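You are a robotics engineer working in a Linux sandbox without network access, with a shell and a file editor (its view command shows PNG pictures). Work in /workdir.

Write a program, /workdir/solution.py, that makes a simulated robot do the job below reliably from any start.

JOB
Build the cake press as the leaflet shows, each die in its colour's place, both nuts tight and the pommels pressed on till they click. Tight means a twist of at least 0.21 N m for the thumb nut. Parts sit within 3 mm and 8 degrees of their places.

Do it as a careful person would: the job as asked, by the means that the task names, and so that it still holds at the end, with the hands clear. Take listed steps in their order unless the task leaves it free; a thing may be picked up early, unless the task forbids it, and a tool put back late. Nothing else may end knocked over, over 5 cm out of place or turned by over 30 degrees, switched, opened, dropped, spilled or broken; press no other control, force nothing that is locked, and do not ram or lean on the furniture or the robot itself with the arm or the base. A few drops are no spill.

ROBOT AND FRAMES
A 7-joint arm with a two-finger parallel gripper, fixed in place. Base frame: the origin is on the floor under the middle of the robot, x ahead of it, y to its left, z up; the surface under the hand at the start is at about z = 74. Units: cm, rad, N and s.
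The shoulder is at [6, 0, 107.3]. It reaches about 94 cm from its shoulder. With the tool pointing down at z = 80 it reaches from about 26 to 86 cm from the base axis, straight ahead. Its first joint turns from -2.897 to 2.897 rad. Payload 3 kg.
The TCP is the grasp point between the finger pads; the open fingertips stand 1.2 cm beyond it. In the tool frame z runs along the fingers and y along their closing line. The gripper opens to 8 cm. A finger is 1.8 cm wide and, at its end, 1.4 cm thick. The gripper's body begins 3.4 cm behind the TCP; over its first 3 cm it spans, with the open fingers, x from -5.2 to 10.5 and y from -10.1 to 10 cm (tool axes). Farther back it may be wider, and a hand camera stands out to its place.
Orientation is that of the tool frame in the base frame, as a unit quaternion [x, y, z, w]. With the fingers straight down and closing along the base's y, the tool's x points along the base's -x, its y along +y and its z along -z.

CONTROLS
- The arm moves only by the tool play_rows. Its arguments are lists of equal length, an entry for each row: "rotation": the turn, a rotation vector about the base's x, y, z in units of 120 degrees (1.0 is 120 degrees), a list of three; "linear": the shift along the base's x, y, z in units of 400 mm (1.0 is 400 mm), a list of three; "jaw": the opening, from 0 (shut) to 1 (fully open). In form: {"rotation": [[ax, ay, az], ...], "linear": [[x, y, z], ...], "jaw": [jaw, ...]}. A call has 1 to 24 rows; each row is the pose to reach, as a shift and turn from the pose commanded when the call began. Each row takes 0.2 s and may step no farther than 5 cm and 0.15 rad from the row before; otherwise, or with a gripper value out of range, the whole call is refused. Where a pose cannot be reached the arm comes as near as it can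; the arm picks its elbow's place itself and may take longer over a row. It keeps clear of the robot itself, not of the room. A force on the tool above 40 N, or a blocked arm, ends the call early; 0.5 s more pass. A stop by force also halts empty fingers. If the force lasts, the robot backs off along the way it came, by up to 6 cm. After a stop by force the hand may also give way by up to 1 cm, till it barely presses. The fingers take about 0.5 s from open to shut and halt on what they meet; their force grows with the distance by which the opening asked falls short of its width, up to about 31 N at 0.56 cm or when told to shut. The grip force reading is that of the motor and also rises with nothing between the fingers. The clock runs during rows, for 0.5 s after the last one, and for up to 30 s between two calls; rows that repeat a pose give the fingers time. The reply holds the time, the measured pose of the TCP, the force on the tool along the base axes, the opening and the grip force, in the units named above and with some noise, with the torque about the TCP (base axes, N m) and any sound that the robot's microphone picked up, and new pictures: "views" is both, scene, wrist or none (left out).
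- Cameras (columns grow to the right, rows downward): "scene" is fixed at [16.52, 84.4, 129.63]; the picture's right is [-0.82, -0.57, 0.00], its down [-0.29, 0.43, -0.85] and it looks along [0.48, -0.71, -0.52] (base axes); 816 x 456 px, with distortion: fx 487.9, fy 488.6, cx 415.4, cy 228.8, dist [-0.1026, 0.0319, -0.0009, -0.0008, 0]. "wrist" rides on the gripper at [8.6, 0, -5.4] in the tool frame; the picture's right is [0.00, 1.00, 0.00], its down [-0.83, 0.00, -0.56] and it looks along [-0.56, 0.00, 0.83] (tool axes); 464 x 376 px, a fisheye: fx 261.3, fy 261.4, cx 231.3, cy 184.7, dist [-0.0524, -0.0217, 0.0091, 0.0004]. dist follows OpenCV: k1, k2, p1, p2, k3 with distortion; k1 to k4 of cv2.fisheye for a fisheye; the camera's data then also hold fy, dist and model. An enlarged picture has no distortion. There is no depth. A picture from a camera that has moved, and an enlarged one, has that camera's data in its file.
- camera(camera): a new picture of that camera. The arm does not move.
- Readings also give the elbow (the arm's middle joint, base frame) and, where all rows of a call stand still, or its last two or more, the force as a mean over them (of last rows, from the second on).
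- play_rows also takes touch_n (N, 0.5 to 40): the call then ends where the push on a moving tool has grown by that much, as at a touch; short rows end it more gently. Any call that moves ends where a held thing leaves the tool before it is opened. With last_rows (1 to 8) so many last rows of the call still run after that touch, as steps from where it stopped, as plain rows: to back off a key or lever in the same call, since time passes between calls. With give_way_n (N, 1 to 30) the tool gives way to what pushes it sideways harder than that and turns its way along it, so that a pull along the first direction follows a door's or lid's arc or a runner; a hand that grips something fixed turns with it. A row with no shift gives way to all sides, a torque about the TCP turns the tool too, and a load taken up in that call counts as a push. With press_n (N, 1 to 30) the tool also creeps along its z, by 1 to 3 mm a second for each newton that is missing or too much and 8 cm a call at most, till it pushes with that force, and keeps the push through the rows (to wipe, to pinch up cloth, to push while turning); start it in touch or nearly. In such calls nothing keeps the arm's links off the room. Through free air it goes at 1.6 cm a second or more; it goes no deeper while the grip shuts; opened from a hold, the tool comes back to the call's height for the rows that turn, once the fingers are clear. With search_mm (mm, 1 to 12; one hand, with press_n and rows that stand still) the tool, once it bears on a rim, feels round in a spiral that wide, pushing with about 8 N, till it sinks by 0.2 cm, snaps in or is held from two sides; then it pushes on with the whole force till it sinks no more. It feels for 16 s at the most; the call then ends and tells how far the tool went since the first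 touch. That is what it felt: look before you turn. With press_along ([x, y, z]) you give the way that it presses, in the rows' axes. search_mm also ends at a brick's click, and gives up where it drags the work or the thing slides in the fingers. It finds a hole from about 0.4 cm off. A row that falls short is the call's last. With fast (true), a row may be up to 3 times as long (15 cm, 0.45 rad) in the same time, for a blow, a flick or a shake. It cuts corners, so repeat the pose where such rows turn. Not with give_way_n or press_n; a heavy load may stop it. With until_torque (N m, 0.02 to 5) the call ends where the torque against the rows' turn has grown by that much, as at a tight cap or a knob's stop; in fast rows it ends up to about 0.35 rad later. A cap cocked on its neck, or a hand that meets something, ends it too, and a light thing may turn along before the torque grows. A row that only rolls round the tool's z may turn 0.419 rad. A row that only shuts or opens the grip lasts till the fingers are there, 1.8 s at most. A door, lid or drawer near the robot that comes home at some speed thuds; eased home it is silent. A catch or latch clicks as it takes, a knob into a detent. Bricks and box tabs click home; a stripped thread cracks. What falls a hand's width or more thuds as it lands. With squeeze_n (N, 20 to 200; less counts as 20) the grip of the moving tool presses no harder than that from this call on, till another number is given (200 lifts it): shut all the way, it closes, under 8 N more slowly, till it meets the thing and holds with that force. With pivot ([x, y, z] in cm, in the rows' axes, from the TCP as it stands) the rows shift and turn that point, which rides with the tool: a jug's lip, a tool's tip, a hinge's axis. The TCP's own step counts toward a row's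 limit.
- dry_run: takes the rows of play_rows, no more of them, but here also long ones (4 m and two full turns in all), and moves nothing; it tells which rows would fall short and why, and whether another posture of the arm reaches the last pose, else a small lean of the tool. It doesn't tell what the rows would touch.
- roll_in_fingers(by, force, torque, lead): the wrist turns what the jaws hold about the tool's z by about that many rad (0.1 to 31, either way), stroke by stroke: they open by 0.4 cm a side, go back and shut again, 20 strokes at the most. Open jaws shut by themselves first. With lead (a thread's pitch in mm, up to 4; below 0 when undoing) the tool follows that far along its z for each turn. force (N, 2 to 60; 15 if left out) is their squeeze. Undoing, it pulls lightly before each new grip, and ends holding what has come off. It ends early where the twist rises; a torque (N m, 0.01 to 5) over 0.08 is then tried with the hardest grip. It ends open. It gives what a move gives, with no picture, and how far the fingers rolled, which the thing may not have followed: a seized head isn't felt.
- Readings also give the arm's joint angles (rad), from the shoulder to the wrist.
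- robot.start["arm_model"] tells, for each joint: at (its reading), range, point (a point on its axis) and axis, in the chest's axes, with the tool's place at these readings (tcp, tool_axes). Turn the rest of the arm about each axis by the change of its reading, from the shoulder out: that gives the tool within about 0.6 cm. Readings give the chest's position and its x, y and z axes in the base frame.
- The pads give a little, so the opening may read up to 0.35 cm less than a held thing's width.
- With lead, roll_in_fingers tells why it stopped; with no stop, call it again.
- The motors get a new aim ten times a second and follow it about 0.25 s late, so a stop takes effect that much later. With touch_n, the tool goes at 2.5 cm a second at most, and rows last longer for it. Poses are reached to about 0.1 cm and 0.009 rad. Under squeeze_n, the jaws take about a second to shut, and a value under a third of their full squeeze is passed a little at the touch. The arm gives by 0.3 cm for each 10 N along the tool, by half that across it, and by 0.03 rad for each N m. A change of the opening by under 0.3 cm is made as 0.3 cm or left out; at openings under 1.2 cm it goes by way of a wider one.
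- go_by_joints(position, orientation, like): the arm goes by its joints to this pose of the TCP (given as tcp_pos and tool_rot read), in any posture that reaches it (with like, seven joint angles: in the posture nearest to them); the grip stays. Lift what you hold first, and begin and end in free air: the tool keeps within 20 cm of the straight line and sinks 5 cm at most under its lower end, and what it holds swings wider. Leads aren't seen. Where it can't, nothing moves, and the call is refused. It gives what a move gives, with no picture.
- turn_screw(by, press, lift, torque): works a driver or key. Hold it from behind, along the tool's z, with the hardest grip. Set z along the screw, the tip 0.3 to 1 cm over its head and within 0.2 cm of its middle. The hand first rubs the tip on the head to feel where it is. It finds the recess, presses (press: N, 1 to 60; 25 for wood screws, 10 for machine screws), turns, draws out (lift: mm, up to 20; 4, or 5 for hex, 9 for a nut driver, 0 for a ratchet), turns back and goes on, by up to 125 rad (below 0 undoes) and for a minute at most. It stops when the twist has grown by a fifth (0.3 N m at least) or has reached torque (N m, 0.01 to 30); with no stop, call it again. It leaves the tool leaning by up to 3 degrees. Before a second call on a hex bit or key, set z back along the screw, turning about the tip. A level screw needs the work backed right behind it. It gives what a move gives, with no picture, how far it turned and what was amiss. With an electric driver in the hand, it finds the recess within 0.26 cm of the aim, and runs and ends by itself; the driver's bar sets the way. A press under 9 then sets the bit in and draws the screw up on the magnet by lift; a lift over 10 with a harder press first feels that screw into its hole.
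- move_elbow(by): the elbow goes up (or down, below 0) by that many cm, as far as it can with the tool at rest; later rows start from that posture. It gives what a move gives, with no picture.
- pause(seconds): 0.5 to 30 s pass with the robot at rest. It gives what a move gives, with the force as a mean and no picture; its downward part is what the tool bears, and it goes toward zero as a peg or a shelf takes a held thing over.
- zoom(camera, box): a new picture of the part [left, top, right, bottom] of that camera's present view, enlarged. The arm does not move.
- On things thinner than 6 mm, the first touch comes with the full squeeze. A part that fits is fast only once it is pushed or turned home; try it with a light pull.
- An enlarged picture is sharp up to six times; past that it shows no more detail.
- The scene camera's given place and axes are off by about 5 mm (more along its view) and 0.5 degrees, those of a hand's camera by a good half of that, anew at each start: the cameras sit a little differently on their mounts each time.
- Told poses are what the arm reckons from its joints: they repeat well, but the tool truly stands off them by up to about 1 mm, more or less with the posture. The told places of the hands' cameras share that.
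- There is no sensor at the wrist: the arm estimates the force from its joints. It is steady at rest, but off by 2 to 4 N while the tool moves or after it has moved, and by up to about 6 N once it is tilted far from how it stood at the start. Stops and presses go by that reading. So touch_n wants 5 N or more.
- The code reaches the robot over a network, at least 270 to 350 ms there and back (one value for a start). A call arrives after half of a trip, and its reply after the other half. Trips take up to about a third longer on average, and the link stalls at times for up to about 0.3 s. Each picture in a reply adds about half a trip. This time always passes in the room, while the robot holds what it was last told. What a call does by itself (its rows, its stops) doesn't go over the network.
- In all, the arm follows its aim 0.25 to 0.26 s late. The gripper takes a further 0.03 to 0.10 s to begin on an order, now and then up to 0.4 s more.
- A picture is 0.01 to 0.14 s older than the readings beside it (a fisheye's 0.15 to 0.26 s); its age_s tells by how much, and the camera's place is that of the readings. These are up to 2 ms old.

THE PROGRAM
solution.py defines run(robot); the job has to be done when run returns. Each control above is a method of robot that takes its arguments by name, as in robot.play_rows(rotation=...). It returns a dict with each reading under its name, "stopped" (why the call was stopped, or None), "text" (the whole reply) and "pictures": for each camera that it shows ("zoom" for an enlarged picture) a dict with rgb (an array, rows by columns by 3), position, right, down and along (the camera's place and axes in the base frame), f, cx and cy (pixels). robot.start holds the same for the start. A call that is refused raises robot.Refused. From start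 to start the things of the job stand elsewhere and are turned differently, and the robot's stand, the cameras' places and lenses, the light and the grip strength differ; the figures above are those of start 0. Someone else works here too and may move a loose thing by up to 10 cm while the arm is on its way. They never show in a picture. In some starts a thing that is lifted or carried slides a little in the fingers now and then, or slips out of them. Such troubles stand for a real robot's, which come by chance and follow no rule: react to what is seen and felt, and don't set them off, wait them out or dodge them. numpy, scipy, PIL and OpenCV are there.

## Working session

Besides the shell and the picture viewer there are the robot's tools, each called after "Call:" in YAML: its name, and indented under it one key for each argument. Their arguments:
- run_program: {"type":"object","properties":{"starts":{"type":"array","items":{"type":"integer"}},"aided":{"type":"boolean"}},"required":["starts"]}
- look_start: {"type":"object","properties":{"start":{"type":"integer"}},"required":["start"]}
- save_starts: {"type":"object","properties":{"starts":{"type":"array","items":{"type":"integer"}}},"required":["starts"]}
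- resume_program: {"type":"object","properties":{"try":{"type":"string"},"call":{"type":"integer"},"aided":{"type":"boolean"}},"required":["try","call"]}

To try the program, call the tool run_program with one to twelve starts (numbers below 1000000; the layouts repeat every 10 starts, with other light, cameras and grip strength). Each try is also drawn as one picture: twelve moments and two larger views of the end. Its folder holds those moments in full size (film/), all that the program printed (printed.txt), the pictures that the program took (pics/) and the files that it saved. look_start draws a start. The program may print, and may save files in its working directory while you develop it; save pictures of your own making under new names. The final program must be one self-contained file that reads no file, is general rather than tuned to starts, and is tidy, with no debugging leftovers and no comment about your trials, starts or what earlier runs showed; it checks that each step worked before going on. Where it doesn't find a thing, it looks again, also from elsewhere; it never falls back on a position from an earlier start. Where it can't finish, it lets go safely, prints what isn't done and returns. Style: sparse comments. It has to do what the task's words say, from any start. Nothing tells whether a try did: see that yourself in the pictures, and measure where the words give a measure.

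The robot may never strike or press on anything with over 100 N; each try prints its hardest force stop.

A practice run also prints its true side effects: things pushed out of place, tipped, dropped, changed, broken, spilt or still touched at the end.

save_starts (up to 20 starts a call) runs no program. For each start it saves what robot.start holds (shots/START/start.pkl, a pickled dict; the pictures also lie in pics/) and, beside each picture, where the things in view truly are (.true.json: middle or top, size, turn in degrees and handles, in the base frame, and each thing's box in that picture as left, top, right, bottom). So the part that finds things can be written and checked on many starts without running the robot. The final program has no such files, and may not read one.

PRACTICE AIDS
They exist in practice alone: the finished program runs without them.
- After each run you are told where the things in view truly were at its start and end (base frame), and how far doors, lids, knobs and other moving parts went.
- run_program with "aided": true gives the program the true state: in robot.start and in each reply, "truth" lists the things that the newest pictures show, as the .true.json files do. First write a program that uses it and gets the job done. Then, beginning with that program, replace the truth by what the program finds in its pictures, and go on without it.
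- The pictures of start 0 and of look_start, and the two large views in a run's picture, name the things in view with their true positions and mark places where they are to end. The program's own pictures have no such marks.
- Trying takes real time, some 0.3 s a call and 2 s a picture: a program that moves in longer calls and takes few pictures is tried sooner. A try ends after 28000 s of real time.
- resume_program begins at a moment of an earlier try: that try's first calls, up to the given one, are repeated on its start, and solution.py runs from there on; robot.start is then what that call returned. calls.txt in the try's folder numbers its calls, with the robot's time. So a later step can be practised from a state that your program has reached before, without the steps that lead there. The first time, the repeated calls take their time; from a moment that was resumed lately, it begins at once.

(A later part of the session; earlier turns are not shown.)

```bash
cd /workdir && cat src/d_view.py src/e_map.py src/f_arm.py
```

```text
# Pictures and the fitting of shapes to them.

class View:
    """An enlarged (pinhole) picture; hidden(points) tells what the hand covers."""
    MIX = np.array([[0.3, 0.5, 0.2], [1.2, -1.2, 0], [0.45, 0.45, -0.9]], np.float32)

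    def __init__(self, picture, pose, hidden=None):
        self.rgb = np.asarray(picture['rgb'], np.float32)
        self.pose, self.f = pose, picture['f']
        self.centre = np.array([picture['cx'], picture['cy']]) - 0.5
        self.size = np.array(self.rgb.shape[1::-1])
        self.hidden = hidden or (lambda points: np.zeros(len(points), bool))
        self.sharp = cv2.GaussianBlur(self.rgb, (0, 0), 0.9) @ self.MIX.T

    def project(self, points):
        c = self.pose.into(points)
        return c[..., :2] / np.maximum(c[..., 2:], 1e-3) * self.f + self.centre

    def shows(self, points, margin=4):
        uv = self.project(points)
        return ((uv > margin) & (uv < self.size - 1 - margin)).all(-1)

    def sample(self, image, points):
        uv = self.project(points).astype(np.float32)
        return cv2.remap(image, uv[..., 0], uv[..., 1], cv2.INTER_LINEAR, borderMode=cv2.BORDER_REPLICATE)

    def pixel(self, point):
        return float(self.pose.into(point)[..., 2].mean() / self.f)

    def edges(self, shape, pose):
        points, normals = shape.edges(pose.into(self.pose.p))
        points, normals = pose.out(points), normals @ pose.R.T
        seen = self.shows(points) & ~self.hidden(points)
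        return points[seen], normals[seen]

    def match(self, shape, pose, shifts, step):
        """How well the shape's edges lie on the picture's, for each shift."""
        points, normals = self.edges(shape, pose)
        if len(points) < 12:
            return np.zeros(len(shifts))
        thin = 1 + len(points) // 260
        points, normals = points[::thin], normals[::thin]
        blur = max(0.55 * step / self.pixel(points), 0.8)
        soft = cv2.GaussianBlur(self.sharp, (0, 0), blur)
        scale = (blur + 1) / (soft[..., :1] + 20)
        places = points + shifts[:, None]
        gy, gx = (self.sample(g * scale, places) for g in np.gradient(soft, axis=(0, 1)))
        nx, ny = unit(normals @ self.pose.R[:, :2]).T[..., None]
        force = np.linalg.norm(gx * nx + gy * ny, axis=2) - np.linalg.norm(gx * ny - gy * nx, axis=2)
        force = np.maximum(force, 0) * self.shows(places, 0)
        return (force / (force + 0.07)).mean(1)

    def offsets(self, points, normals, reach):
        """Distance to the picture's edge along each normal, and that edge's weight."""
        pixel = self.pixel(points)
        steps = np.arange(-2 * reach - 3, 2 * reach + 4) / 2
        tangents = unit(np.cross(normals, points - self.pose.p))
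        line = points[:, None] + normals[:, None] * (steps * pixel)[:, None]
        values = sum(self.sample(self.sharp, line + tangents[:, None] * k * pixel) for k in (-1.5, 0, 1.5)) / 3
        slope = np.linalg.norm(values[:, 2:] - values[:, :-2], axis=2) / (values[..., 0].mean(1, keepdims=True) + 20)
        before, here, after = slope[:, :-2], slope[:, 1:-1], slope[:, 2:]
        steps = steps[2:-2]
        peaks = np.where((here >= before) & (here > after), here, 0)
        pick = np.arange(len(points)), np.argmax(peaks * np.exp(-0.5 * (steps / (0.7 * reach)) ** 2), 1)
        bend = np.minimum(before[pick] - 2 * here[pick] + after[pick], -1e-9)
        fine = np.clip(0.5 * (before[pick] - after[pick]) / bend, -1, 1)
        force = np.maximum(peaks[pick] - 0.008, 0)
        return (steps[pick[1]] + fine / 2) * pixel, force / (force + 0.03)


def robust(rows, offsets, weights, prior, drift, tolerance):
    """Least squares that drops outliers; prior holds each unknown's spread about -drift."""
    step = np.zeros(rows.shape[1])
    for limit in (3, 2, 1.4, 1, 1):
        miss = (offsets - rows @ step) / (limit * tolerance)
        w = weights * np.maximum(1 - miss ** 2, 0) ** 2 / tolerance ** 2
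        step = np.linalg.solve(rows.T * w @ rows + np.diag(prior ** -2.0),
                               rows.T @ (w * offsets) - drift / prior ** 2)
    return step


def fit(views, shape, pose, spread, frame=np.eye(3), reaches=(5, 4, 3, 2, 2)):
    """Refines a pose. spread: how far it may shift and turn along the frame's axes.
    Returns the pose and the share of the shape's edges that the pictures bear out."""
    prior, drift, support = np.maximum(np.array(spread, float), 1e-5), np.zeros(6), 0.0
    for reach in reaches:
        found = []
        for view in views:
            points, normals = view.edges(shape, pose)
            if len(points) >= 12:
                offsets, weights = view.offsets(points, normals, reach)
                rows = np.hstack([normals @ frame, np.cross(points - pose.p, normals) @ frame])
                found.append((rows, offsets, weights, np.full(len(points), view.pixel(points))))
        if not found:
            return pose, 0.0
        rows, offsets, weights, pixel = (np.concatenate(f) for f in zip(*found))
        step = robust(rows, offsets, weights, prior, drift, pixel * (0.8 + 0.4 * reach))
        pose, drift = pose.moved(frame @ step[:3], frame @ step[3:]), drift + step
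        close = np.abs(offsets - rows @ step) < np.maximum(1.1 * pixel, 0.015)
        support = float(np.mean(close * np.minimum(2.5 * weights, 1)))
    return pose, support


def search(view, shape, pose, spread, axes, step, frame=np.eye(3), spins=((0, 0, 0),)):
    """Tries the shape over a grid of (direction, reach) axes and refines the best places."""
    shifts = grid(*((way, reach, step) for way, reach in axes))
    poses = [pose.moved(0, spin) for spin in spins]
    scores = np.array([view.match(shape, p, shifts, step) for p in poses])
    results = []
    for _ in range(3):
        i, k = np.unravel_index(scores.argmax(), scores.shape)
        if results and scores[i, k] < 0.75 * top:
            break
        top = scores[i, k] if not results else top
        results.append(fit([view], shape, poses[i].moved(shifts[k]), spread, frame))
        scores[max(i - 1, 0):i + 2, np.linalg.norm(shifts - shifts[k], axis=1) < 1.8 * step] = 0
    return max(results, key=lambda r: r[1])


class Ground:
    """A wide view redrawn from straight above, for finding things on the table."""
    CELL = 0.14

    def __init__(self, view, table):
        self.view, self.table, self.z = view, table, table + 1.6
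        corners = np.array(list(itertools.product(*zip((0, 0), view.size))))
        rays = np.c_[(corners - view.centre) / view.f, np.ones(4)] @ view.pose.R.T
        feet = view.pose.p + rays * ((self.z - view.pose.p[2]) / np.minimum(rays[:, 2:], -0.4))
        xs, ys = np.meshgrid(*(np.arange(a, b, self.CELL) for a, b in zip(feet.min(0)[:2], feet.max(0))))
        self.points = np.dstack([xs, ys, np.full_like(xs, self.z)])
        self.inside = view.shows(self.points, 2)
        rgb = cv2.GaussianBlur(view.sample(view.rgb, self.points), (0, 0), 0.7)
        logs = np.log(rgb + 8)
        tint = np.dstack([-np.diff(logs), logs[..., 1]])
        woody = self.inside & self.within(tint, ((0.06, 0.45), (0.15, 0.65), ANY))
        self.tint = tint - np.median(tint[woody if woody.any() else self.inside], 0)
        self.wood = self.inside & self.within(self.tint, ((-0.12, 0.16), (-0.13, 0.2), (-1.0, 0.6)))
        soft = rgb @ View.MIX.T
        gy, gx = np.gradient(soft, axis=(0, 1))
        slope = np.sqrt((gx * gx + gy * gy).sum(2)) + 1e-6
        weight = self.inside / (slope * (slope + 0.05 * (soft[..., 0] + 20)))
        self.grain = (gx * gx - gy * gy).sum(2) * weight, (2 * gx * gy).sum(2) * weight

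    @staticmethod
    def within(tint, ranges):
        low, high = np.array(ranges).T
        return ((tint > low) & (tint < high)).all(-1)

    def scale(self, height):
        return (self.view.pose.p[2] - self.z) / (self.view.pose.p[2] - self.table - height)

    def foot(self, point, height):
        return level(self.view.pose.p + (point - self.view.pose.p) / self.scale(height), self.table)

    def rounds(self):
        """(score, kind, place) of every circle with the size and colour of a round part."""
        found = []
        for kind in ROUND:
            radius = kind.face[0] * self.scale(kind.face[1]) / self.CELL
            y, x = np.mgrid[2 * (slice(-int(radius + 3), int(radius + 3) + 1),)]
            r = np.hypot(x, y) + 1e-9
            ring = np.exp(-((r - radius) ** 2))
            ring /= ring.sum() * r * r
            score = sum(cv2.filter2D(g, -1, ring * k, borderType=cv2.BORDER_CONSTANT)
                        for g, k in zip(self.grain, (x * x - y * y, 2 * x * y)))
            spokes = heading(np.arange(32) * np.pi / 16)[:, :2]
            for at in np.argwhere((score > 0.42) & (score == ndimage.maximum_filter(score, 15))):
                face, around = (tuple(np.clip(np.rint(at + spokes * d), 0, np.array(score.shape) - 1).astype(int).T)
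                                for d in (0.68 * radius, radius + 1.0 / self.CELL))
                if (self.inside[face].all() and self.wood[around].mean() > 0.4
                        and self.within(np.median(self.tint[face], 0), kind.tint)):
                    found.append((float(score[tuple(at)]), kind, self.foot(self.points[tuple(at)], kind.face[1])))
        return sorted(found, key=lambda f: -f[0])

    def slab(self, kind):
        """Score and pose of the patch that looks most like a long part."""
        coarse = 3
        mask = (self.within(self.tint, kind.tint) & self.inside).astype(np.float32)
        mask = cv2.blur(mask, (coarse, coarse))[::coarse, ::coarse]
        cell = coarse * self.CELL / self.scale(kind.face[1])
        half = int((kind.length / 2 + 3) / cell)
        y, x = np.mgrid[-half:half + 1, -half:half + 1] * cell
        best = (0.0, None)
        for yaw in np.radians(np.arange(0, 180, 2)):
            u, v = x * np.cos(yaw) + y * np.sin(yaw), y * np.cos(yaw) - x * np.sin(yaw)
            out = np.maximum(np.abs(u) - kind.length / 2, np.abs(v) - kind.width / 2)
            holes = (np.hypot(wrap(u, PITCH), v) < kind.face[0]) & (np.abs(u) < 1.5 * PITCH)
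            body = (out < 0) & ~holes
            around = (out < 1.5) & ~body
            score = cv2.filter2D(mask, -1, body / body.sum() - around / around.sum(), borderType=cv2.BORDER_CONSTANT)
            i, j = np.unravel_index(score.argmax(), score.shape)
            if score[i, j] > best[0]:
                place = self.foot(self.points[coarse * i, coarse * j], kind.face[1])
                best = float(score[i, j]), Pose(place + (kind.face[1] - kind.height) * Z, turn(yaw * Z))
        return best

    def bare(self, points):
        """For points of the table top: whether they are in view, and whether wood shows there."""
        eye = self.view.pose.p
        cells = ((eye + (points - eye) * self.scale(0) - self.points[0, 0]) / self.CELL).astype(np.float32)
        return (cv2.remap(m.astype(np.float32), cells[..., 0], cells[..., 1], cv2.INTER_LINEAR) > 0.5
                for m in (self.inside, self.wood))


class Arm:
    """Moves the hand. A stance is radius, bearing, height, twist against the bearing, and lean (x, y)."""
    FLANGE, OFFSET = 20.7, 8.8
    TWISTS = np.radians([-102, 192])

    def __init__(self, robot):
        self.robot, self.reading, self.jaw = robot, robot.start, 8.0
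        self.aim = self.pose
        self.shoulder = np.add(robot.start['chest position'], robot.start['arm_model']['point'][1])

    @property
    def pose(self):
        return Pose(np.array(self.reading['tcp_pos'], float), Rotation.from_quat(self.reading['tool_rot']).as_matrix())

    @property
    def opening(self):
        return self.reading['opening']

    def bearing(self, point):
        return float(np.arctan2(point[1] - self.shoulder[1], point[0] - self.shoulder[0]))

    def stance(self, pose):
        lean, bearing = swing(-Z, pose.R[:, 2]), self.bearing(pose.p)
        twist = Pose(pose.p, turn(-lean) @ pose.R @ DOWN).yaw - bearing
        middle = self.TWISTS.mean()
        return np.array([apart(pose.p, self.shoulder), bearing, pose.p[2], middle + wrap(twist - middle), *lean[:2]])

    def posed(self, stance):
        radius, bearing, z, twist, *lean = stance
        return Pose(level(self.shoulder + radius * heading(bearing), z),
                    turn([*lean, 0]) @ turn((bearing + twist) * Z) @ DOWN)

    def at(self, point, twist=0.0, lean=0.0):
        """The hand at a point; with a lean above 0 the fingers point away from the robot."""
        bearing = self.bearing(point)
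        return self.posed([apart(point, self.shoulder), bearing, point[2], twist,
                           *lean * heading(bearing - np.pi / 2)[:2]])

    def wrist(self, pose):
        along = pose.R[:, 2]
        flange = pose.p - self.FLANGE * along
        home = self.shoulder - flange
        return flange + self.OFFSET * unit(home - (home @ along) * along)

    def reaches(self, pose, spare=0.0):
        return (21.5 + spare < np.linalg.norm(self.wrist(pose) - self.shoulder) < 71.3 - spare
                and self.TWISTS[0] <= self.stance(pose)[3] <= self.TWISTS[1])

    def call(self, control, **arguments):
        self.reading = getattr(self.robot, control)(**arguments)
        self.aim = self.pose
        return self.reading['stopped']

    def play(self, poses, **options):
        """Runs through the poses, one a row. Returns why it was stopped, or None."""
        for first in range(0, len(poses), 24):
            rows, aim = poses[first:first + 24], self.aim
            stopped = self.call('play_rows', linear=[((row.p - aim.p) / 40).tolist() for row in rows],
                                rotation=[(turn_of(row.R @ aim.R.T) / np.radians(120)).tolist() for row in rows],
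                                jaw=[self.jaw / 8] * len(rows), **options)
            if stopped:
                return stopped
            # The joints move in small steps, so a reading only nudges the belief in what was commanded.
            if 'press_n' not in options:
                self.aim = rows[-1].toward(self.pose, 0.25 if first + 24 >= len(poses) else 0)
        return None

    def follow(self, path, step=4.5, **options):
        """Goes along a path with a soft start and end, by at most step cm a row."""
        path = [self.aim, *path]
        marks = np.cumsum([0] + [max(np.divide(a.gap(b), (step, min(0.04 * step + 0.01, 0.135)))) + 1e-9
                                 for a, b in zip(path, path[1:])])
        count = int(np.ceil(marks[-1])) + (2 if step > 1 else 0)
        speeds = np.minimum(np.minimum(np.arange(count) + 1, count - np.arange(count)), 2 if step > 1 else 1)
        places = np.interp(np.cumsum(speeds) / speeds.sum() * marks[-1], marks, np.arange(len(path)))
        legs = np.minimum(places.astype(int), len(path) - 2)
        return self.play([path[i].toward(path[i + 1], s - i) for i, s in zip(legs, places)], **options)

    def go(self, *path, step=4.5):
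        stopped = self.follow(path, step)
        if stopped:
            raise Trouble(f'the arm was stopped: {stopped}')

    def creep(self, goal):
        """Goes slowly, and no further than to a touch."""
        if self.follow([goal], 0.5, touch_n=8):
            raise Trouble('the hand met something on its way')

    def grip(self, opening):
        self.jaw = float(np.clip(opening, 0, 8))
        self.play([self.aim] * 4)

    def raise_elbow(self):
        if abs(self.reading['joint angles'][2]) > 0.45:
            self.call('move_elbow', by=25)
```

```bash
cd /workdir && cat src/g_room.py src/h_eye.py src/i_bench.py
```

```text
def hand_boxes(opening):
    """Fingers, body, cable box, camera, its stalk and wrist, as (low, high) corners in the tool frame."""
    w = opening / 2
    fingers = [box for side in (1, -1) for box in (((-0.9, side * w, -0.6), (0.9, side * (w + 1.4), 1.2)),
                                                   ((-1.1, side * w, -3.4), (1.1, side * (w + 2.5), -0.6)))]
    return np.sort(fingers + [((-2.1, -10.3, -10.3), (2.1, 10.3, -3.3)), ((-5.3, -1.7, -10), (-2, 1.7, -4.2)),
                              ((7, -1.3, -10), (10.9, 1.3, -4.3)), ((2, -1.3, -10), (7.5, 1.3, -6)),
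                              ((-5, -5, -28), (5, 5, -10))], axis=1)


@dataclass(eq=False)
class Thing:
    kind: Kind
    pose: Pose
    fitted: bool = False

    def outline(self):
        """Points all over it that the hand must keep off, in its own frame."""
        kind = self.kind
        if not kind.length:
            return kind.shape.rings()
        top = grid((X, kind.length / 2, kind.length / 30), (Y, kind.width / 2, kind.width / 6)) + kind.height * Z
        if kind is STAND:
            return np.vstack([top, POST.rings() + SPAN * X, POST.rings() - SPAN * X])
        return np.vstack([top, top - kind.height * Z])

    def points(self):
        return self.pose.out(self.outline())

    def covers(self, points, margin):
        local = np.abs(self.pose.into(points))
        if self.kind.length:
            return (local[..., 0] < self.kind.length / 2 + margin) & (local[..., 1] < self.kind.width / 2 + margin)
        return np.hypot(local[..., 0], local[..., 1]) < self.kind.shape.radius + margin


class Room:
    """What stands where: the parts, and whatever else hides the table's wood."""
    CELL = 0.5

    def __init__(self, arm, table):
        self.arm, self.table, self.things = arm, table, []
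        reach = np.arange(-110, 110, self.CELL)
        self.cells = np.dstack([*np.meshgrid(reach, reach), np.zeros((len(reach),) * 2)]) + level(arm.shoulder, 0)
        self.seen, self.wood = np.zeros((2, *self.cells.shape[:2]), bool)
        self.clutter = np.zeros((0, 3))

    def note(self, ground):
        seen, wood = ground.bare(self.cells + self.table * Z)
        self.seen |= seen
        self.wood |= wood
        for thing in self.things:
            self.wood |= thing.covers(self.cells + self.table * Z, 1.5)
        depth = ndimage.distance_transform_edt(self.seen & ~self.wood) * self.CELL
        depth = np.where(depth > 0.6, ndimage.maximum_filter(depth, 3), 0)
        depth[np.linalg.norm(self.cells - level(self.arm.shoulder, 0), axis=2) < 40] = 0
        cells, depth = self.cells[::3, ::3], ndimage.maximum_filter(depth, 2)[::3, ::3]
        self.clutter = (cells + (self.table + np.minimum(2.5 * depth, 26))[..., None] * Z)[depth > 0]

    def on_wood(self, place, radius):
        cells = np.rint((circle(radius, place, 12)[0] - self.cells[0, 0]) / self.CELL).astype(int)
        return self.wood[cells[:, 1], cells[:, 0]].all()

    def obstacles(self, but=(), unknown=True):
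        return np.vstack([self.clutter[:None if unknown else 0]] + [t.points() for t in self.things if t not in but])

    def clearance(self, pose, boxes, points):
        """Distance from the hand, with all that lies behind it, and from the forearm to the points."""
        local = pose.into(points)
        local = local[(np.abs(local[:, :2]) < 24).all(1) & (local[:, 2] > -30)]
        outside = np.maximum(np.maximum(boxes[:, :1] - local, local - boxes[:, 1:]), 0)
        outside[..., 2] = np.maximum(local[:, 2] - boxes[:, 1:, 2], 0)
        wrist = self.arm.wrist(pose)
        along = unit(self.arm.shoulder + 10 * Z - wrist)
        nearest = wrist + np.clip((points - wrist) @ along, 0, 30)[:, None] * along
        return min(np.linalg.norm(outside, axis=2).min(initial=20),
                   np.linalg.norm(points - nearest, axis=1).min(initial=30) - 7)

    def best(self, choices, boxes, but=()):
        """Of (pose, cost) choices, the one in reach that leaves the hand most room; None if none is safe."""
        known, unknown, scored = self.obstacles(but, False), self.clutter, []
        corners = np.array([corner for box in boxes for corner in itertools.product(*box.T)])
        for pose, cost in choices:
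            if self.arm.reaches(pose):
                lowest = pose.out(corners)[:, 2].min()
                room = self.clearance(pose, boxes, known[known[:, 2] > lowest - 0.03])
                if room > 0.15 and lowest > self.table + 0.08:
                    doubt = min(self.clearance(pose, boxes, unknown), 3)
                    scored.append((2 * np.sqrt(min(room, 1.8)) + np.sqrt(doubt) - cost, pose))
        return max(scored, key=lambda s: s[0])[1] if scored else None

    def lifted(self, pose, boxes, points, margin):
        """The pose, raised until it is this far from the points."""
        points = points[np.linalg.norm((points - pose.p)[:, :2], axis=1) < 45]
        while pose.p[2] < self.table + 36 and self.clearance(pose, boxes, points) < margin:
            pose = pose.moved(Z)
        return pose

    def route(self, start, goal, boxes, points, floor, margin):
        """Poses from above start to above goal that pass over everything, with the TCP no lower than floor."""
        a, b = self.arm.stance(start), self.arm.stance(goal)
        change = np.abs(b - a) * [1, max(a[0], b[0]), 0, 14, 20, 20]
        stances = np.linspace(a, b, int(np.linalg.norm(change) / 2) + 2)
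        for stance in stances:
            stance[2] = max(stance[2], floor)
            stance[2] = self.lifted(self.arm.posed(stance), boxes, points, margin).p[2]
        heights, order = ndimage.maximum_filter1d(stances[:, 2], 3), np.arange(len(stances))
        stances[:, 2] = (heights - 1.5 * np.abs(order - order[:, None])).max(1)
        return [self.arm.posed(stance) for stance in stances]


class Eye:
    """The wrist camera."""
    WIDE = (110, 8, 354, 252)

    def __init__(self, arm):
        self.arm, picture = arm, arm.robot.start['pictures']['wrist']
        self.lens = np.array([[picture['f'], 0, picture['cx']], [0, picture['fy'], picture['cy']], [0, 0, 1]])
        self.distortion, self.size = np.array(picture['dist'], float), np.array(np.shape(picture['rgb'])[1::-1])
        told = self.told(picture)
        self.axes = arm.pose.R.T @ told.R
        self.mount = Pose(told.into(picture['position']))

    def told(self, picture):
        """The camera's told axes, set at the TCP."""
        axes = Rotation.from_matrix(np.array([picture['right'], picture['down'], picture['along']]).T)
        return Pose(self.arm.pose.p, axes.as_matrix())

    @property
    def in_tool(self):
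        return Pose(np.zeros(3), self.axes) @ self.mount

    def look(self, points=None, load=()):
        """An enlarged picture of the points, or a wide one; load: boxes round what the hand holds."""
        hand, box = self.arm.pose, self.WIDE
        if points is not None:
            rays = (hand @ self.in_tool).into(points)
            rays[:, 2] = np.maximum(rays[:, 2], 0.3 * np.linalg.norm(rays, axis=1))
            uv = cv2.fisheye.projectPoints(rays[None], np.zeros(3), np.zeros(3), self.lens, self.distortion)[0][0]
            low, high = (np.clip(corner, 4, self.size - 4) for corner in (uv.min(0), uv.max(0)))
            half = np.clip((high - low).max() / 2, 36, 150)
            middle = np.clip((low + high) / 2, half, self.size - half)
            box = (*(middle - half), *(middle + half))
        picture = self.arm.robot.zoom(camera='wrist', box=[float(side) for side in box])['pictures']['zoom']
        boxes = np.array([*hand_boxes(self.arm.opening)[:6], *load]) + [[-0.08], [0.08]]
        eye = self.in_tool.p

        def hidden(places):
            rays = hand.into(places) - eye
            cuts = (boxes[:, :, None] - eye) / np.where(np.abs(rays) < 1e-9, 1e-9, rays)
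            enter, leave = cuts.min(1).max(-1), cuts.max(1).min(-1)
            return ((enter < np.minimum(leave, 1)) & (leave > 0)).any(0)

        return View(picture, self.told(picture) @ self.mount, hidden)

    def calibrate(self, sights, base):
        """Finds the camera's mount and the base's pose from (view, base as fitted in it) pairs."""
        cuts = []
        for view, pose in sights:
            points, normals = view.edges(BASE, pose)
            offsets, weights = view.offsets(points, normals, 2)
            good = (weights > 0.4) & (np.abs(offsets) < view.pixel(points))
            planes = normals[good] @ view.pose.R
            marks = view.pose.into(points + normals * offsets[:, None])[good]
            cuts.append((view.pose, pose.into(points[good]), planes, (planes * marks).sum(1)))

        def poses(x):
            return Pose(x[:3], turn(x[3:6] / 20)), base.moved([x[6], x[7], 0], x[8] / 20 * Z)

        def misses(x):
            error, pose = poses(x)
            return np.concatenate([((camera @ error).into(pose.out(points)) * planes).sum(1) - depths
                                   for camera, points, planes, depths in cuts] + [0.05 * x])

        result = least_squares(misses, np.zeros(9), loss='soft_l1', f_scale=0.03)
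        error, pose = poses(result.x)
        self.mount = self.mount @ error
        return pose, float(np.median(np.abs(result.fun)))


def ball(centre, radius):
    return centre + radius * np.vstack([np.eye(3), -np.eye(3)])


class Bench:
    """Gets about over the table and finds things on it."""

    def __init__(self, robot):
        self.arm = Arm(robot)
        self.eye = Eye(self.arm)
        self.room = Room(self.arm, 74.0)
        self.base = self.held = None

    def load(self):
        if not self.held:
            return []
        corners = self.held.points()
        return [(corners.min(0), corners.max(0))]

    def boxes(self, opening=None):
        return np.array([*hand_boxes(self.arm.opening if opening is None else opening), *self.load()])

    def travel(self, goal):
        """Goes over everything to the goal; what is left of the way down near things is felt."""
        table, boxes, points = self.room.table, self.boxes(max(self.arm.opening, self.arm.jaw)), self.room.obstacles()
        floor = table + (boxes[:, 1, 2].max() + 5 if self.held else 12.5)
        route = self.room.route(self.arm.aim, goal, boxes, points, floor, 2.0)
        near = self.room.lifted(goal.moved(max(floor - goal.p[2], 0) * Z), boxes, points, 2.0)
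        self.arm.go(*route, near, step=3.0 if self.held else 4.5)
        if near.p[2] > goal.p[2] + 0.01:
            self.arm.creep(goal)

    def all_round(self, point, lean=0.0):
        """Choices of the hand's turn at a point, the middling ones first."""
        return [(self.arm.at(point, twist, lean), 0.1 * abs(twist - 0.3) + 0.2 * (twist > 2.9))
                for twist in np.radians(np.arange(-100, 191, 5))]

    def overview(self, radius, bearing):
        """A wide picture from high up, with the camera at this radius."""
        pose = self.arm.at(level(self.arm.shoulder + radius * heading(bearing), 0), lean=np.radians(-10))
        self.travel(pose.moved(level(pose.p, self.room.table + 45) - pose.out(self.eye.in_tool.p)))
        self.arm.raise_elbow()
        return Ground(self.eye.look(), self.room.table)

    def find_base(self):
        start, best = np.clip(self.arm.bearing(self.arm.pose.p), -0.9, 0.9) * 0.6, (0.0, None)
        self.arm.go(self.arm.pose.moved(max(self.room.table + 38 - self.arm.pose.p[2], 0) * Z))
        for radius, step in itertools.product((50, 30), (0, -1, 1, -2, 2, -3, 3)):
            ground = self.overview(radius, start + 0.5 * step * (1 if start > 0 else -1))
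            best = max(best, ground.slab(STAND), key=lambda found: found[0])
            if best[0] > 0.75:
                break
        if best[0] < 0.5:
            raise Trouble('the base was not found')
        self.base = Thing(STAND, best[1])
        self.room.things.append(self.base)

    def see_base(self, pose, reach, spin):
        view = self.eye.look(Thing(STAND, pose).points())
        spins = [[0, 0, a] for a in np.arange(-spin, spin + 1e-6, 0.012)]
        found, support = search(view, BASE, pose, [1, 1, 0.5, 0.01, 0.01, 0.03], [(X, reach), (Y, reach)], 0.15,
                                spins=spins)
        return view, found, support

    def gauge(self):
        """Feels how high the base is, and calibrates the camera on it."""
        arm, base = self.arm, self.base
        inward = -heading(arm.bearing(base.pose.p))
        self.travel(arm.at(base.pose.p + 4 * inward + 32 * Z))
        sights = [self.see_base(base.pose.moved(0, spin * Z), 1.5, 0.048) for spin in (0, np.pi)]
        _, pose, support = max(sights, key=lambda sight: sight[2])
        if support < 0.4:
            raise Trouble('the base does not look as the leaflet shows it')
        base.pose = Pose(pose.p, turn(pose.yaw * Z))
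        top = self.feel(base.pose.out([0, 2.5, 0]))
        self.room.table = top - BASE_THICK
        base.pose.p[2] = top
        sights = []
        for twist, along, height in ((-90, 0, 19), (-45, 6, 28), (0, -9, 19), (0, 9, 19), (0, 0, 32),
                                     (45, -6, 28), (90, 0, 19), (135, 6, 24), (180, -6, 19)):
            goal = arm.at(base.pose.out([along, 0, height]), np.radians(twist))
            goal = goal.moved(3 * goal.R[:, 0])
            if arm.reaches(goal, 1):
                self.travel(goal)
                view, pose, support = self.see_base(base.pose, 0.9, 0.012)
                sights += [(view, pose)] * (support > 0.45)
        if len(sights) < 5:
            raise Trouble('the camera could not be calibrated')
        base.pose, miss = self.eye.calibrate(sights, base.pose)
        note('calibrated', len(sights), miss, self.eye.in_tool.p, np.degrees(turn_of(self.eye.mount.R)), base.pose.p, np.degrees(base.pose.yaw))

    def feel(self, point):
        """Touches a level face with the shut fingertips and returns its height."""
        arm = self.arm
        goal = self.room.best(self.all_round(point + 1.4 * Z), hand_boxes(0))
        arm.grip(0)
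        self.travel(goal.moved(0.8 * Z))
        touched = arm.follow([goal.moved(-1.0 * Z)], 0.08, touch_n=5)
        height = arm.pose.p[2] - 1.2
        note('feel', touched, arm.pose.p, arm.reading['wrist_force'], point)
        arm.go(goal.moved(4 * Z))
        arm.jaw = 8.0
        if not touched:
            raise Trouble('the base was not felt where it was seen')
        return height

    def inspect(self, kinds, place, reach=0.9):
        """Looks closely at a place on the table; returns the part standing there, or None."""
        view = self.eye.look(np.vstack([ball(place + k.height / 2 * Z, 0.9 + k.shape.radius) for k in kinds]
                                       + [ball(place + k.height * Z, 1.4) for k in kinds]))
        fits = [(*search(view, kind.shape, Pose(place), [1, 1, 0.08, 0, 0, 0], [(X, reach), (Y, reach)], 0.1), kind)
                for kind in kinds]
        pose, support, kind = max(fits, key=lambda f: f[1])
        note('inspect', place, [(f[2].name, f[1]) for f in fits])
        return Thing(kind, pose) if support > 0.45 else None

    def take_stock(self, ground):
        """Adds what a wide picture newly shows to the room."""
        things, tried = self.room.things, []
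        for kind in (PLATE, BAR):
            if not any(thing.kind is kind for thing in things):
                score, pose = ground.slab(kind)
                things += [Thing(kind, pose)] * (score > 0.72)
        sightings = ground.rounds()
        for thing in [t for t in things if t.kind in ROUND and not t.fitted and ground.view.shows(t.points(), 12).all()]:
            if not any(kind is thing.kind and apart(place, thing.pose.p) < 1 for _, kind, place in sightings):
                if not self.inspect([thing.kind], thing.pose.p):
                    things.remove(thing)
        for score, _, place in sightings:
            if score < 0.52 or any(t.covers(place, 0.3) for t in things) or any(apart(place, p) < 2 for p in tried):
                continue
            tried.append(place)
            kinds = list(dict.fromkeys(k for s, k, p in sightings if apart(p, place) < 1.2 and s > score - 0.15))
            thing = self.inspect(kinds, place)
            things += [thing] * (thing is not None)
        self.room.note(ground)

    def survey(self, shift=0.0):
        middle = self.arm.bearing(self.base.pose.p) + shift
        for radius, angles in ((27, (-50, 0, 50)), (58, (56, 28, 0, -28, -56))):
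            for angle in angles:
                self.take_stock(self.overview(radius, middle + np.radians(angle)))
```

```bash
cd /workdir && cat src/j_handle.py src/k_job.py; for f in dev/build.sh dev/state.py dev/harness.py dev/t_job.py dev/sheet.py dev/t_x.py; do echo "#### $f"; cat $f; done
```

```text
class Handler(Bench):
    """Picks parts up and sets them down."""

    def refind(self, thing):
        """Looks over the place where a part was last seen, and returns it as it stands now."""
        room, place = self.room, thing.pose.p
        radius = np.clip(apart(place, self.arm.shoulder) - 9, 30, 72)
        spot = level(self.arm.shoulder + radius * heading(self.arm.bearing(place)), room.table + 27)
        self.travel(room.lifted(self.arm.at(spot), self.boxes(), room.obstacles(), 3))
        self.arm.raise_elbow()
        ground = Ground(self.eye.look(), room.table)
        if thing.kind.length:
            room.things.remove(thing)
        self.take_stock(ground)
        return min(self.loose(thing.kind), key=lambda t: apart(t.pose.p, place), default=None)

    def loose(self, kind):
        return [thing for thing in self.room.things if thing.kind is kind and not thing.fitted]

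    def gape(self, kind):
        return min(kind.width + (2.2 if kind is PLUNGERS else 1.5), 8)

    def grasp_for(self, thing):
        """The hand's pose for a part: upright if the arm reaches, else leaning as little as it can."""
        kind, arm = thing.kind, self.arm
        point = thing.pose.p + (kind.tips + 1.2) * Z
        boxes = hand_boxes(self.gape(kind))
        if kind.length:
            for lean in (0, 0.06, 0.12):
                twists = thing.pose.yaw - arm.bearing(point) + np.pi * np.arange(-2, 3)
                grasp = self.room.best([(arm.at(point, t, lean), 0.1 * abs(t - 0.3)) for t in twists if -2 < t < 3.5],
                                       boxes, [thing])
                if grasp:
                    return grasp
            return None
        grasp = self.room.best(self.all_round(point), boxes, [thing])
        for lean in np.radians([8, -8, 15, -15, 22, -22, 30, 37, 44, 50]):
            if grasp:
                break
            centre = thing.pose.p + max(kind.tips + 0.9, 0.2 + 1.2 * np.cos(lean) + 0.9 * abs(np.sin(lean))) * Z
            grasp = self.room.best([(arm.at(centre, twist, lean), 0.3 * twist) for twist in (0, np.pi)], boxes, [thing])
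        return grasp

    def sight(self, thing, reach):
        """Fits a part that stands on the table in a close picture."""
        kind, pose = thing.kind, thing.pose
        view = self.eye.look(np.vstack([thing.points() + shift for shift in ball(0 * Z, reach + 0.3)]))
        spins = [a * Z for a in np.arange(-4, 5) * 0.012] if kind.length else [0 * Z]
        return search(view, kind.shape, pose, [1, 1, 0.1, 0, 0, 0.04 * bool(kind.length)],
                      [(X, reach), (Y, reach)], 0.12 if kind.length else 0.07, spins=spins)

    def pick(self, thing):
        arm, kind = self.arm, thing.kind
        arm.jaw = self.gape(kind)
        for rise, reach in ((9, 1.3), (1.2, 0.5)) if kind.length else ((1.2, 0.9),):
            grasp = self.grasp_for(thing)
            if not grasp:
                raise Trouble(f'the hand cannot get at the {kind.name}')
            back = Pose(-(kind.height - kind.tips + rise) * Z)
            self.travel(grasp @ back)
            pose, support = self.sight(thing, reach)
            note('sight', kind.name, support, pose.p - thing.pose.p, np.degrees(pose.yaw - thing.pose.yaw), np.degrees(arm.stance(grasp)[3:]))
            if support < 0.45:
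                raise Trouble(f'the {kind.name} is no longer where it was seen')
            grasp, thing.pose = pose @ thing.pose.inverse() @ grasp, pose
        arm.go(grasp @ back, step=1)
        arm.creep(grasp)
        arm.grip(0)
        note('grip', arm.opening, arm.reading['grasp_force'])
        if not -0.4 < arm.opening - kind.width < 0.2:
            arm.grip(self.gape(kind))
            arm.creep(grasp @ back)
            raise Trouble(f'the grasp missed the {kind.name}')
        inside = arm.pose.inverse() @ thing.pose
        self.held = Thing(kind, inside.moved(-(inside.p[1] - 0) * Y))
        self.room.things.remove(thing)
        if kind is PLATE and thing.pose.p[2] > self.room.table + 0.6:
            self.room.things.append(Thing(REST, thing.pose.moved(-REST.height * Z), True))
        arm.creep(grasp.moved(1.5 * Z))
        self.check_hold()

    def check_hold(self):
        """Measures how the part sits in the fingers."""
        arm, held = self.arm, self.held
        kind, hand = held.kind, arm.pose
        if arm.opening < kind.width - 0.5:
            raise Trouble(f'the {kind.name} has slipped out of the fingers')
        points = held.points()
        view = self.eye.look(hand.out(np.vstack([points + shift for shift in ball(0 * Z, 0.5)])))
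        spread = [0.3, 0.1, 0.3, 0.01, 0.06, 0.02 * bool(kind.length)]
        pose, support = search(view, kind.shape, hand @ held.pose, spread, [(hand.R[:, 0], 0.5), (hand.R[:, 2], 0.5)],
                               0.06, hand.R)
        inside = hand.inverse() @ pose
        note('hold', kind.name, support, inside.p, inside.p - held.pose.p, np.degrees(turn_of(inside.R @ held.pose.R.T)), arm.opening)
        if support < 0.4:
            raise Trouble(f'the {kind.name} does not sit right in the fingers')
        held.pose = inside

    def holding(self, pose):
        """The hand's pose that puts the held part at this pose."""
        return pose @ self.held.pose.inverse()

    def let_go(self, fitted):
        arm, held = self.arm, self.held
        thing = Thing(held.kind, arm.pose @ held.pose, fitted)
        self.held = None
        self.room.things.append(thing)
        arm.grip(min(arm.opening + 1.2, 8))
        arm.creep(arm.aim @ Pose(-(held.kind.height - held.kind.tips + 0.8) * Z))
        return thing


@dataclass
class Step:
    """One part going on; heights are those of its underside over the base's top."""
    kind: Kind
    along: float
    seat: float
    entry: float
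    target: object = None
    target_at: float = 0.0


def leaflet():
    stations, stem_top = (0, -PITCH, PITCH), RED.height + PLUNGERS.height
    bar_top = SHOULDER + BAR.height
    return [Step(PLATE, 0, 0, STUD_TOP),
            *(Step(kind, x, 0, PLATE.height, PEG) for kind, x in zip((RED, YELLOW, GREEN), stations)),
            *(Step(TUBES, x, 0, RED.height, DIE_TOP) for x in stations),
            *(Step(PLUNGERS, x, RED.height, TUBES.height, TUBE_TOP) for x in stations),
            Step(BAR, 0, SHOULDER, stem_top),
            *(Step(BUSHES, x, bar_top - 1.0, stem_top, STEM_TOP, RED.height) for x in stations),
            *(Step(NUTS, x, bar_top, STUD_TOP, STUD) for x in (-SPAN, SPAN)),
            *(Step(POMMELS, x, stem_top - 1.5, stem_top, STEM_TOP, RED.height) for x in stations)]


class Builder(Handler):

    def seat_of(self, step):
        return self.base.pose @ Pose(np.array([step.along, 0, step.seat]))

    def turned_for(self, step):
        """The held part's pose on its seat, turned so that the hand has most room."""
        seat, held = self.seat_of(step), self.held
        if held.kind.length:
            choices = [seat.moved(0, spin * Z) for spin in (0, np.pi)]
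        else:
            choices = [seat.moved(0, spin * Z) for spin in np.radians(np.arange(0, 360, 5))]
        hands = [self.holding(pose) for pose in choices]
        twists = [self.arm.stance(hand)[3] for hand in hands]
        boxes = hand_boxes(min(held.kind.width + 1.2, 8))
        but = [t for t in self.room.things if t.fitted and t.covers(seat.p, 0)]
        hand = self.room.best([(h, 0.1 * abs(t - 0.3) + 0.2 * (t > 2.9)) for h, t in zip(hands, twists)], boxes, but)
        if not hand:
            raise Trouble(f'the hand has no room to fit the {held.kind.name}')
        return hand @ held.pose

    def aim_round(self, step):
        """Measures, from just beside it, where a round part has to go."""
        seat = self.turned_for(step)
        hand = self.holding(seat.moved((step.entry - step.seat + 2.5) * Z))
        hand = hand.moved(-4.5 * hand.R[:, 0])
        self.travel(self.room.lifted(hand, self.boxes(), self.room.obstacles(unknown=False), 2.0))
        target = self.base.pose @ Pose(np.array([step.along, 0, step.target_at]))
        centre = level(target.p, self.base.pose.p[2] + step.entry)
        view = self.eye.look(ball(centre, min(step.target.radius, step.kind.width / 2) + 0.9), self.load())
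        pose, support = search(view, step.target, target, [0.5, 0.5, 0.05, 0, 0, 0], [(X, 0.45), (Y, 0.45)], 0.04)
        note('target', step.kind.name, support, self.base.pose.R.T @ (pose.p - target.p), np.degrees(self.arm.stance(hand)[3]))
        if support < 0.4:
            raise Trouble(f'the seat of the {step.kind.name} is not as expected')
        return seat.moved(pose.p - target.p)

    def aim_long(self, step):
        return self.turned_for(step)

    def height(self):
        return (self.arm.pose @ self.held.pose).p[2] - self.base.pose.p[2]

    def lower(self, step, seat):
        """Brings the held part down onto its seat until it touches; returns how far above the seat that is."""
        arm = self.arm
        self.travel(self.holding(seat.moved((step.entry - step.seat + 1.0) * Z)))
        self.check_hold()
        arm.go(self.holding(seat.moved((step.entry - step.seat + 0.35) * Z)), step=0.4)
        stopped = arm.follow([self.holding(seat.moved(-0.3 * Z))], 0.12, touch_n=6)
        note('lowered', step.kind.name, bool(stopped), self.height() - step.seat, (arm.pose @ self.held.pose).p - seat.p, arm.reading['wrist_force'])
        return self.height() - step.seat

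    def fetch(self, kind):
        near = min(self.loose(kind), key=lambda t: apart(t.pose.p, self.base.pose.p))
        self.pick(self.refind(near))
        if self.held.pose.R[2, 2] > -0.998:
            self.bring_near()

    def bring_near(self):
        """Sets a part that was taken with a leaning hand down where the upright hand can take it."""
        arm, room, held = self.arm, self.room, self.held
        start = arm.stance(arm.pose)
        lean = np.linalg.norm(start[4:]) * np.sign(arm.pose.R[:, 2] @ heading(start[1]))
        part = arm.pose @ held.pose
        points = room.obstacles()
        choices = []
        for shift in grid((X, 30, 2), (Y, 30, 2)):
            place = level(part.p + shift, room.table)
            free = np.linalg.norm((points - place)[:, :2], axis=1).min()
            if 36 < apart(place, arm.shoulder) < 76 and free > 5.5 and room.on_wood(place, 5):
                spin = arm.bearing(place) - arm.bearing(part.p)
                upright = Pose(place, turn(spin * Z) @ turn(swing(part.R[:, 2], Z)) @ part.R)
                choices.append((self.holding(upright), 0.03 * np.linalg.norm(shift) - 0.1 * min(free, 10)))
        hand = room.best(sorted(choices, key=lambda c: c[1])[:40], hand_boxes(self.gape(held.kind)))
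        if not hand:
            raise Trouble(f'there is no free place for the {held.kind.name}')
        self.travel(hand.moved(1.5 * Z))
        upright = hand @ held.pose
        self.check_hold()
        arm.follow([self.holding(upright.moved(-0.5 * Z))], 0.1, touch_n=5)
        note('set down', (arm.pose @ held.pose).p, lean)
        thing = self.let_go(False)
        thing.pose = Pose(level(thing.pose.p, room.table))
        self.pick(thing)

    def fit_part(self, step):
        self.fetch(step.kind)
        seat = self.aim_long(step) if step.kind.length else self.aim_round(step)
        gap = self.lower(step, seat)
        if step.kind in (NUTS, POMMELS):
            raise Trouble('stop')
        if gap > 0.2:
            raise Trouble(f'the {step.kind.name} did not go home')
        thing = self.let_go(True)
        thing.pose = seat

    def recover(self):
        """After a mishap, leaves the hand empty and clear of things."""
        arm, held = self.arm, self.held
        if held and arm.opening < held.kind.width - 0.5:
            self.room.things.append(Thing(held.kind, Pose(level(arm.pose.p, self.room.table))))
            self.held = None
        arm.follow([arm.aim.moved(3 * Z)], 0.5, touch_n=8)
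#### dev/build.sh
#!/bin/bash
# build.sh [extra file]: development build
cd /workdir && cat src/[a-y]_*.py dev/state.py $1 dev/harness.py > solution.py && python -c "import ast;ast.parse(open('/workdir/solution.py').read())"
#### dev/state.py

_KINDS = {k.name: k for k in (*ROUND, PLATE, BAR, STAND, REST)}
def _dump(b, name):
    import pickle
    th = lambda t: (t.kind.name, t.pose.p, t.pose.R, t.fitted)
    pickle.dump(dict(mount=(b.eye.mount.p, b.eye.mount.R), axes=b.eye.axes, lens=(b.eye.lens, b.eye.distortion, b.eye.size), table=b.room.table, things=[th(t) for t in b.room.things],
        held=th(b.held) if b.held else None, seen=b.room.seen, wood=b.room.wood, clutter=b.room.clutter, aim=(b.arm.aim.p, b.arm.aim.R), jaw=b.arm.jaw, shoulder=b.arm.shoulder), open(name, 'wb'))
    note('checkpoint', name)
def _load(robot, name, cls):
    import pickle
    d = pickle.load(open(name, 'rb')); th = lambda t: Thing(_KINDS[t[0]], Pose(t[1], t[2]), t[3])
    b = cls.__new__(cls); a = b.arm = Arm.__new__(Arm); e = b.eye = Eye.__new__(Eye)
    a.robot, a.reading, a.jaw, a.aim, a.shoulder = robot, robot.start, d['jaw'], Pose(*d['aim']), d['shoulder']
    if 'tcp_pos' not in a.reading: a.reading = robot.pause(seconds=0.5)
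    e.arm, e.axes, e.mount = a, d['axes'], Pose(*d['mount']); e.lens, e.distortion, e.size = d['lens']
    r = b.room = Room(a, d['table']); r.things = [th(t) for t in d['things']]; r.seen, r.wood, r.clutter = d['seen'], d['wood'], d['clutter']
    b.base = [t for t in r.things if t.kind is STAND][0]; b.held = th(d['held']) if d['held'] else None
    return b
#### dev/harness.py


# ---- development only ----
import pickle as _pk, time as _tm
_T0 = _tm.time(); _N = [0]; _LOG = []
def _fmt(a):
    if isinstance(a, (float, np.floating)): return f'{a:.3f}'.rstrip('0').rstrip('.')
    if isinstance(a, (list, tuple, np.ndarray)): return '[' + ' '.join(_fmt(x) for x in a) + ']'
    if isinstance(a, Pose): return _fmt(a.p) + _fmt(np.round(np.degrees(turn_of(a.R)), 2))
    return str(a)
def note(*a):
    with open('log.txt', 'a') as f: f.write(f'#{_C[0]} ' + ' '.join(_fmt(x) for x in a) + '\n')
def _overlay(v, shape, pose):
    im = np.clip(v.rgb * min(2.0, 110 / v.rgb.mean()), 0, 255).astype(np.uint8)
    P, N = v.edges(shape, pose)
    if len(P):
        o, w = v.offsets(P, N, 2); ok = (abs(o) < max(1.1 * v.pixel(P), .015)) & (w > .2)
        for u, g in zip(v.project(P), ok): cv2.circle(im, tuple(np.round(u * 16).astype(int)), 16, (0, 255, 255) if g else (255, 0, 255), -1, cv2.LINE_AA, 4)
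    return im
_search = search
def search(view, shape, pose, *a, **k):
    r = _search(view, shape, pose, *a, **k)
    im = _overlay(view, shape, r[0]); _N[0] += 1
    cv2.putText(im, f'#{_C[0]} {r[1]:.2f}', (4, 20), 0, .7, (255, 255, 0), 2)
    cv2.imwrite(f'fit_{_C[0]:04d}_{_N[0]:03d}.jpg', im[..., ::-1])
    return r
_C = [0]
class _Spy:
    def __init__(s, r): s._r = r; s.start = r.start; s.Refused = r.Refused
    def __getattr__(s, n):
        f = getattr(s._r, n)
        def g(**k):
            _C[0] += 1
            r = f(**k)
            with open('raw.txt', 'a') as o:
                o.write(f"#{_C[0]} {n} {len(k.get('jaw', []))} { {a: b for a, b in k.items() if a not in ('jaw', 'linear', 'rotation', 'box')} } " + ' '.join(_fmt(r.get(x)) for x in ('clock', 'tcp_pos', 'wrist_force', 'opening', 'grasp_force', 'joint angles', 'stopped') if x in r) + '\n')
            with open('texts.txt', 'a') as o: o.write(f"#{_C[0]} {n}\n{r['text']}\n")
            return r
        return g
_run = run
def run(robot):
    try: _run(_Spy(robot))
    finally: note('end', _tm.time() - _T0, _tm.process_time())
#### dev/t_job.py

RESUME = ('/workdir/runs/012_start0/state03.pkl', 3)
def run(robot):
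    if RESUME:
        b = _load(robot, RESUME[0], Builder)
    else:
        b = Builder(robot)
        b.find_base(); b.gauge(); b.survey()
    for i, step in enumerate(leaflet()):
        if RESUME and i < RESUME[1]: continue
        _dump(b, f'state{i:02d}.pkl')
        for attempt in range(3):
            try: b.fit_part(step); break
            except Trouble as e:
                note('TROUBLE', e); _dump(b, 'trouble.pkl'); robot.camera(camera='scene')
                if b.held and b.arm.opening > b.held.kind.width - 0.5: return
                b.recover()
        else: return
#### dev/sheet.py
import sys,glob,cv2,re
sys.path.insert(0,'/workdir/dev')
from mont import montage
d=sys.argv[1]; lo,hi=int(sys.argv[2]),int(sys.argv[3]); size=int(sys.argv[4]) if len(sys.argv)>4 else 400
fs=[f for f in sorted(glob.glob(d+'/fit_*.jpg')) if lo<=int(re.search(r'fit_(\d+)',f).group(1))<=hi]
montage([cv2.imread(f)[...,::-1] for f in fs],'/tmp/m0.png',min(len(fs),max(1,1650//size)),size=size)
#### dev/t_x.py

def run(robot):
    b = _load(robot, '/workdir/runs/013_start0/trouble.pkl', Builder); arm = b.arm
    b.check_hold()
    for i in range(24):
        s = arm.play([arm.aim.moved(-k * 0.05 * Z) for k in (1, 2, 3, 4, 4, 4, 4)]); r = arm.reading
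        note(s, b.height(), (arm.pose @ b.held.pose).p[:2], r['mean force'], r['ft_torque'])
        if abs(r['mean force'][2]) > 26: break
    b.check_hold()
    arm.play([arm.aim] * 2)
    t = b.let_go(True)
    robot.zoom(camera='scene', box=[380, 170, 540, 260])
```

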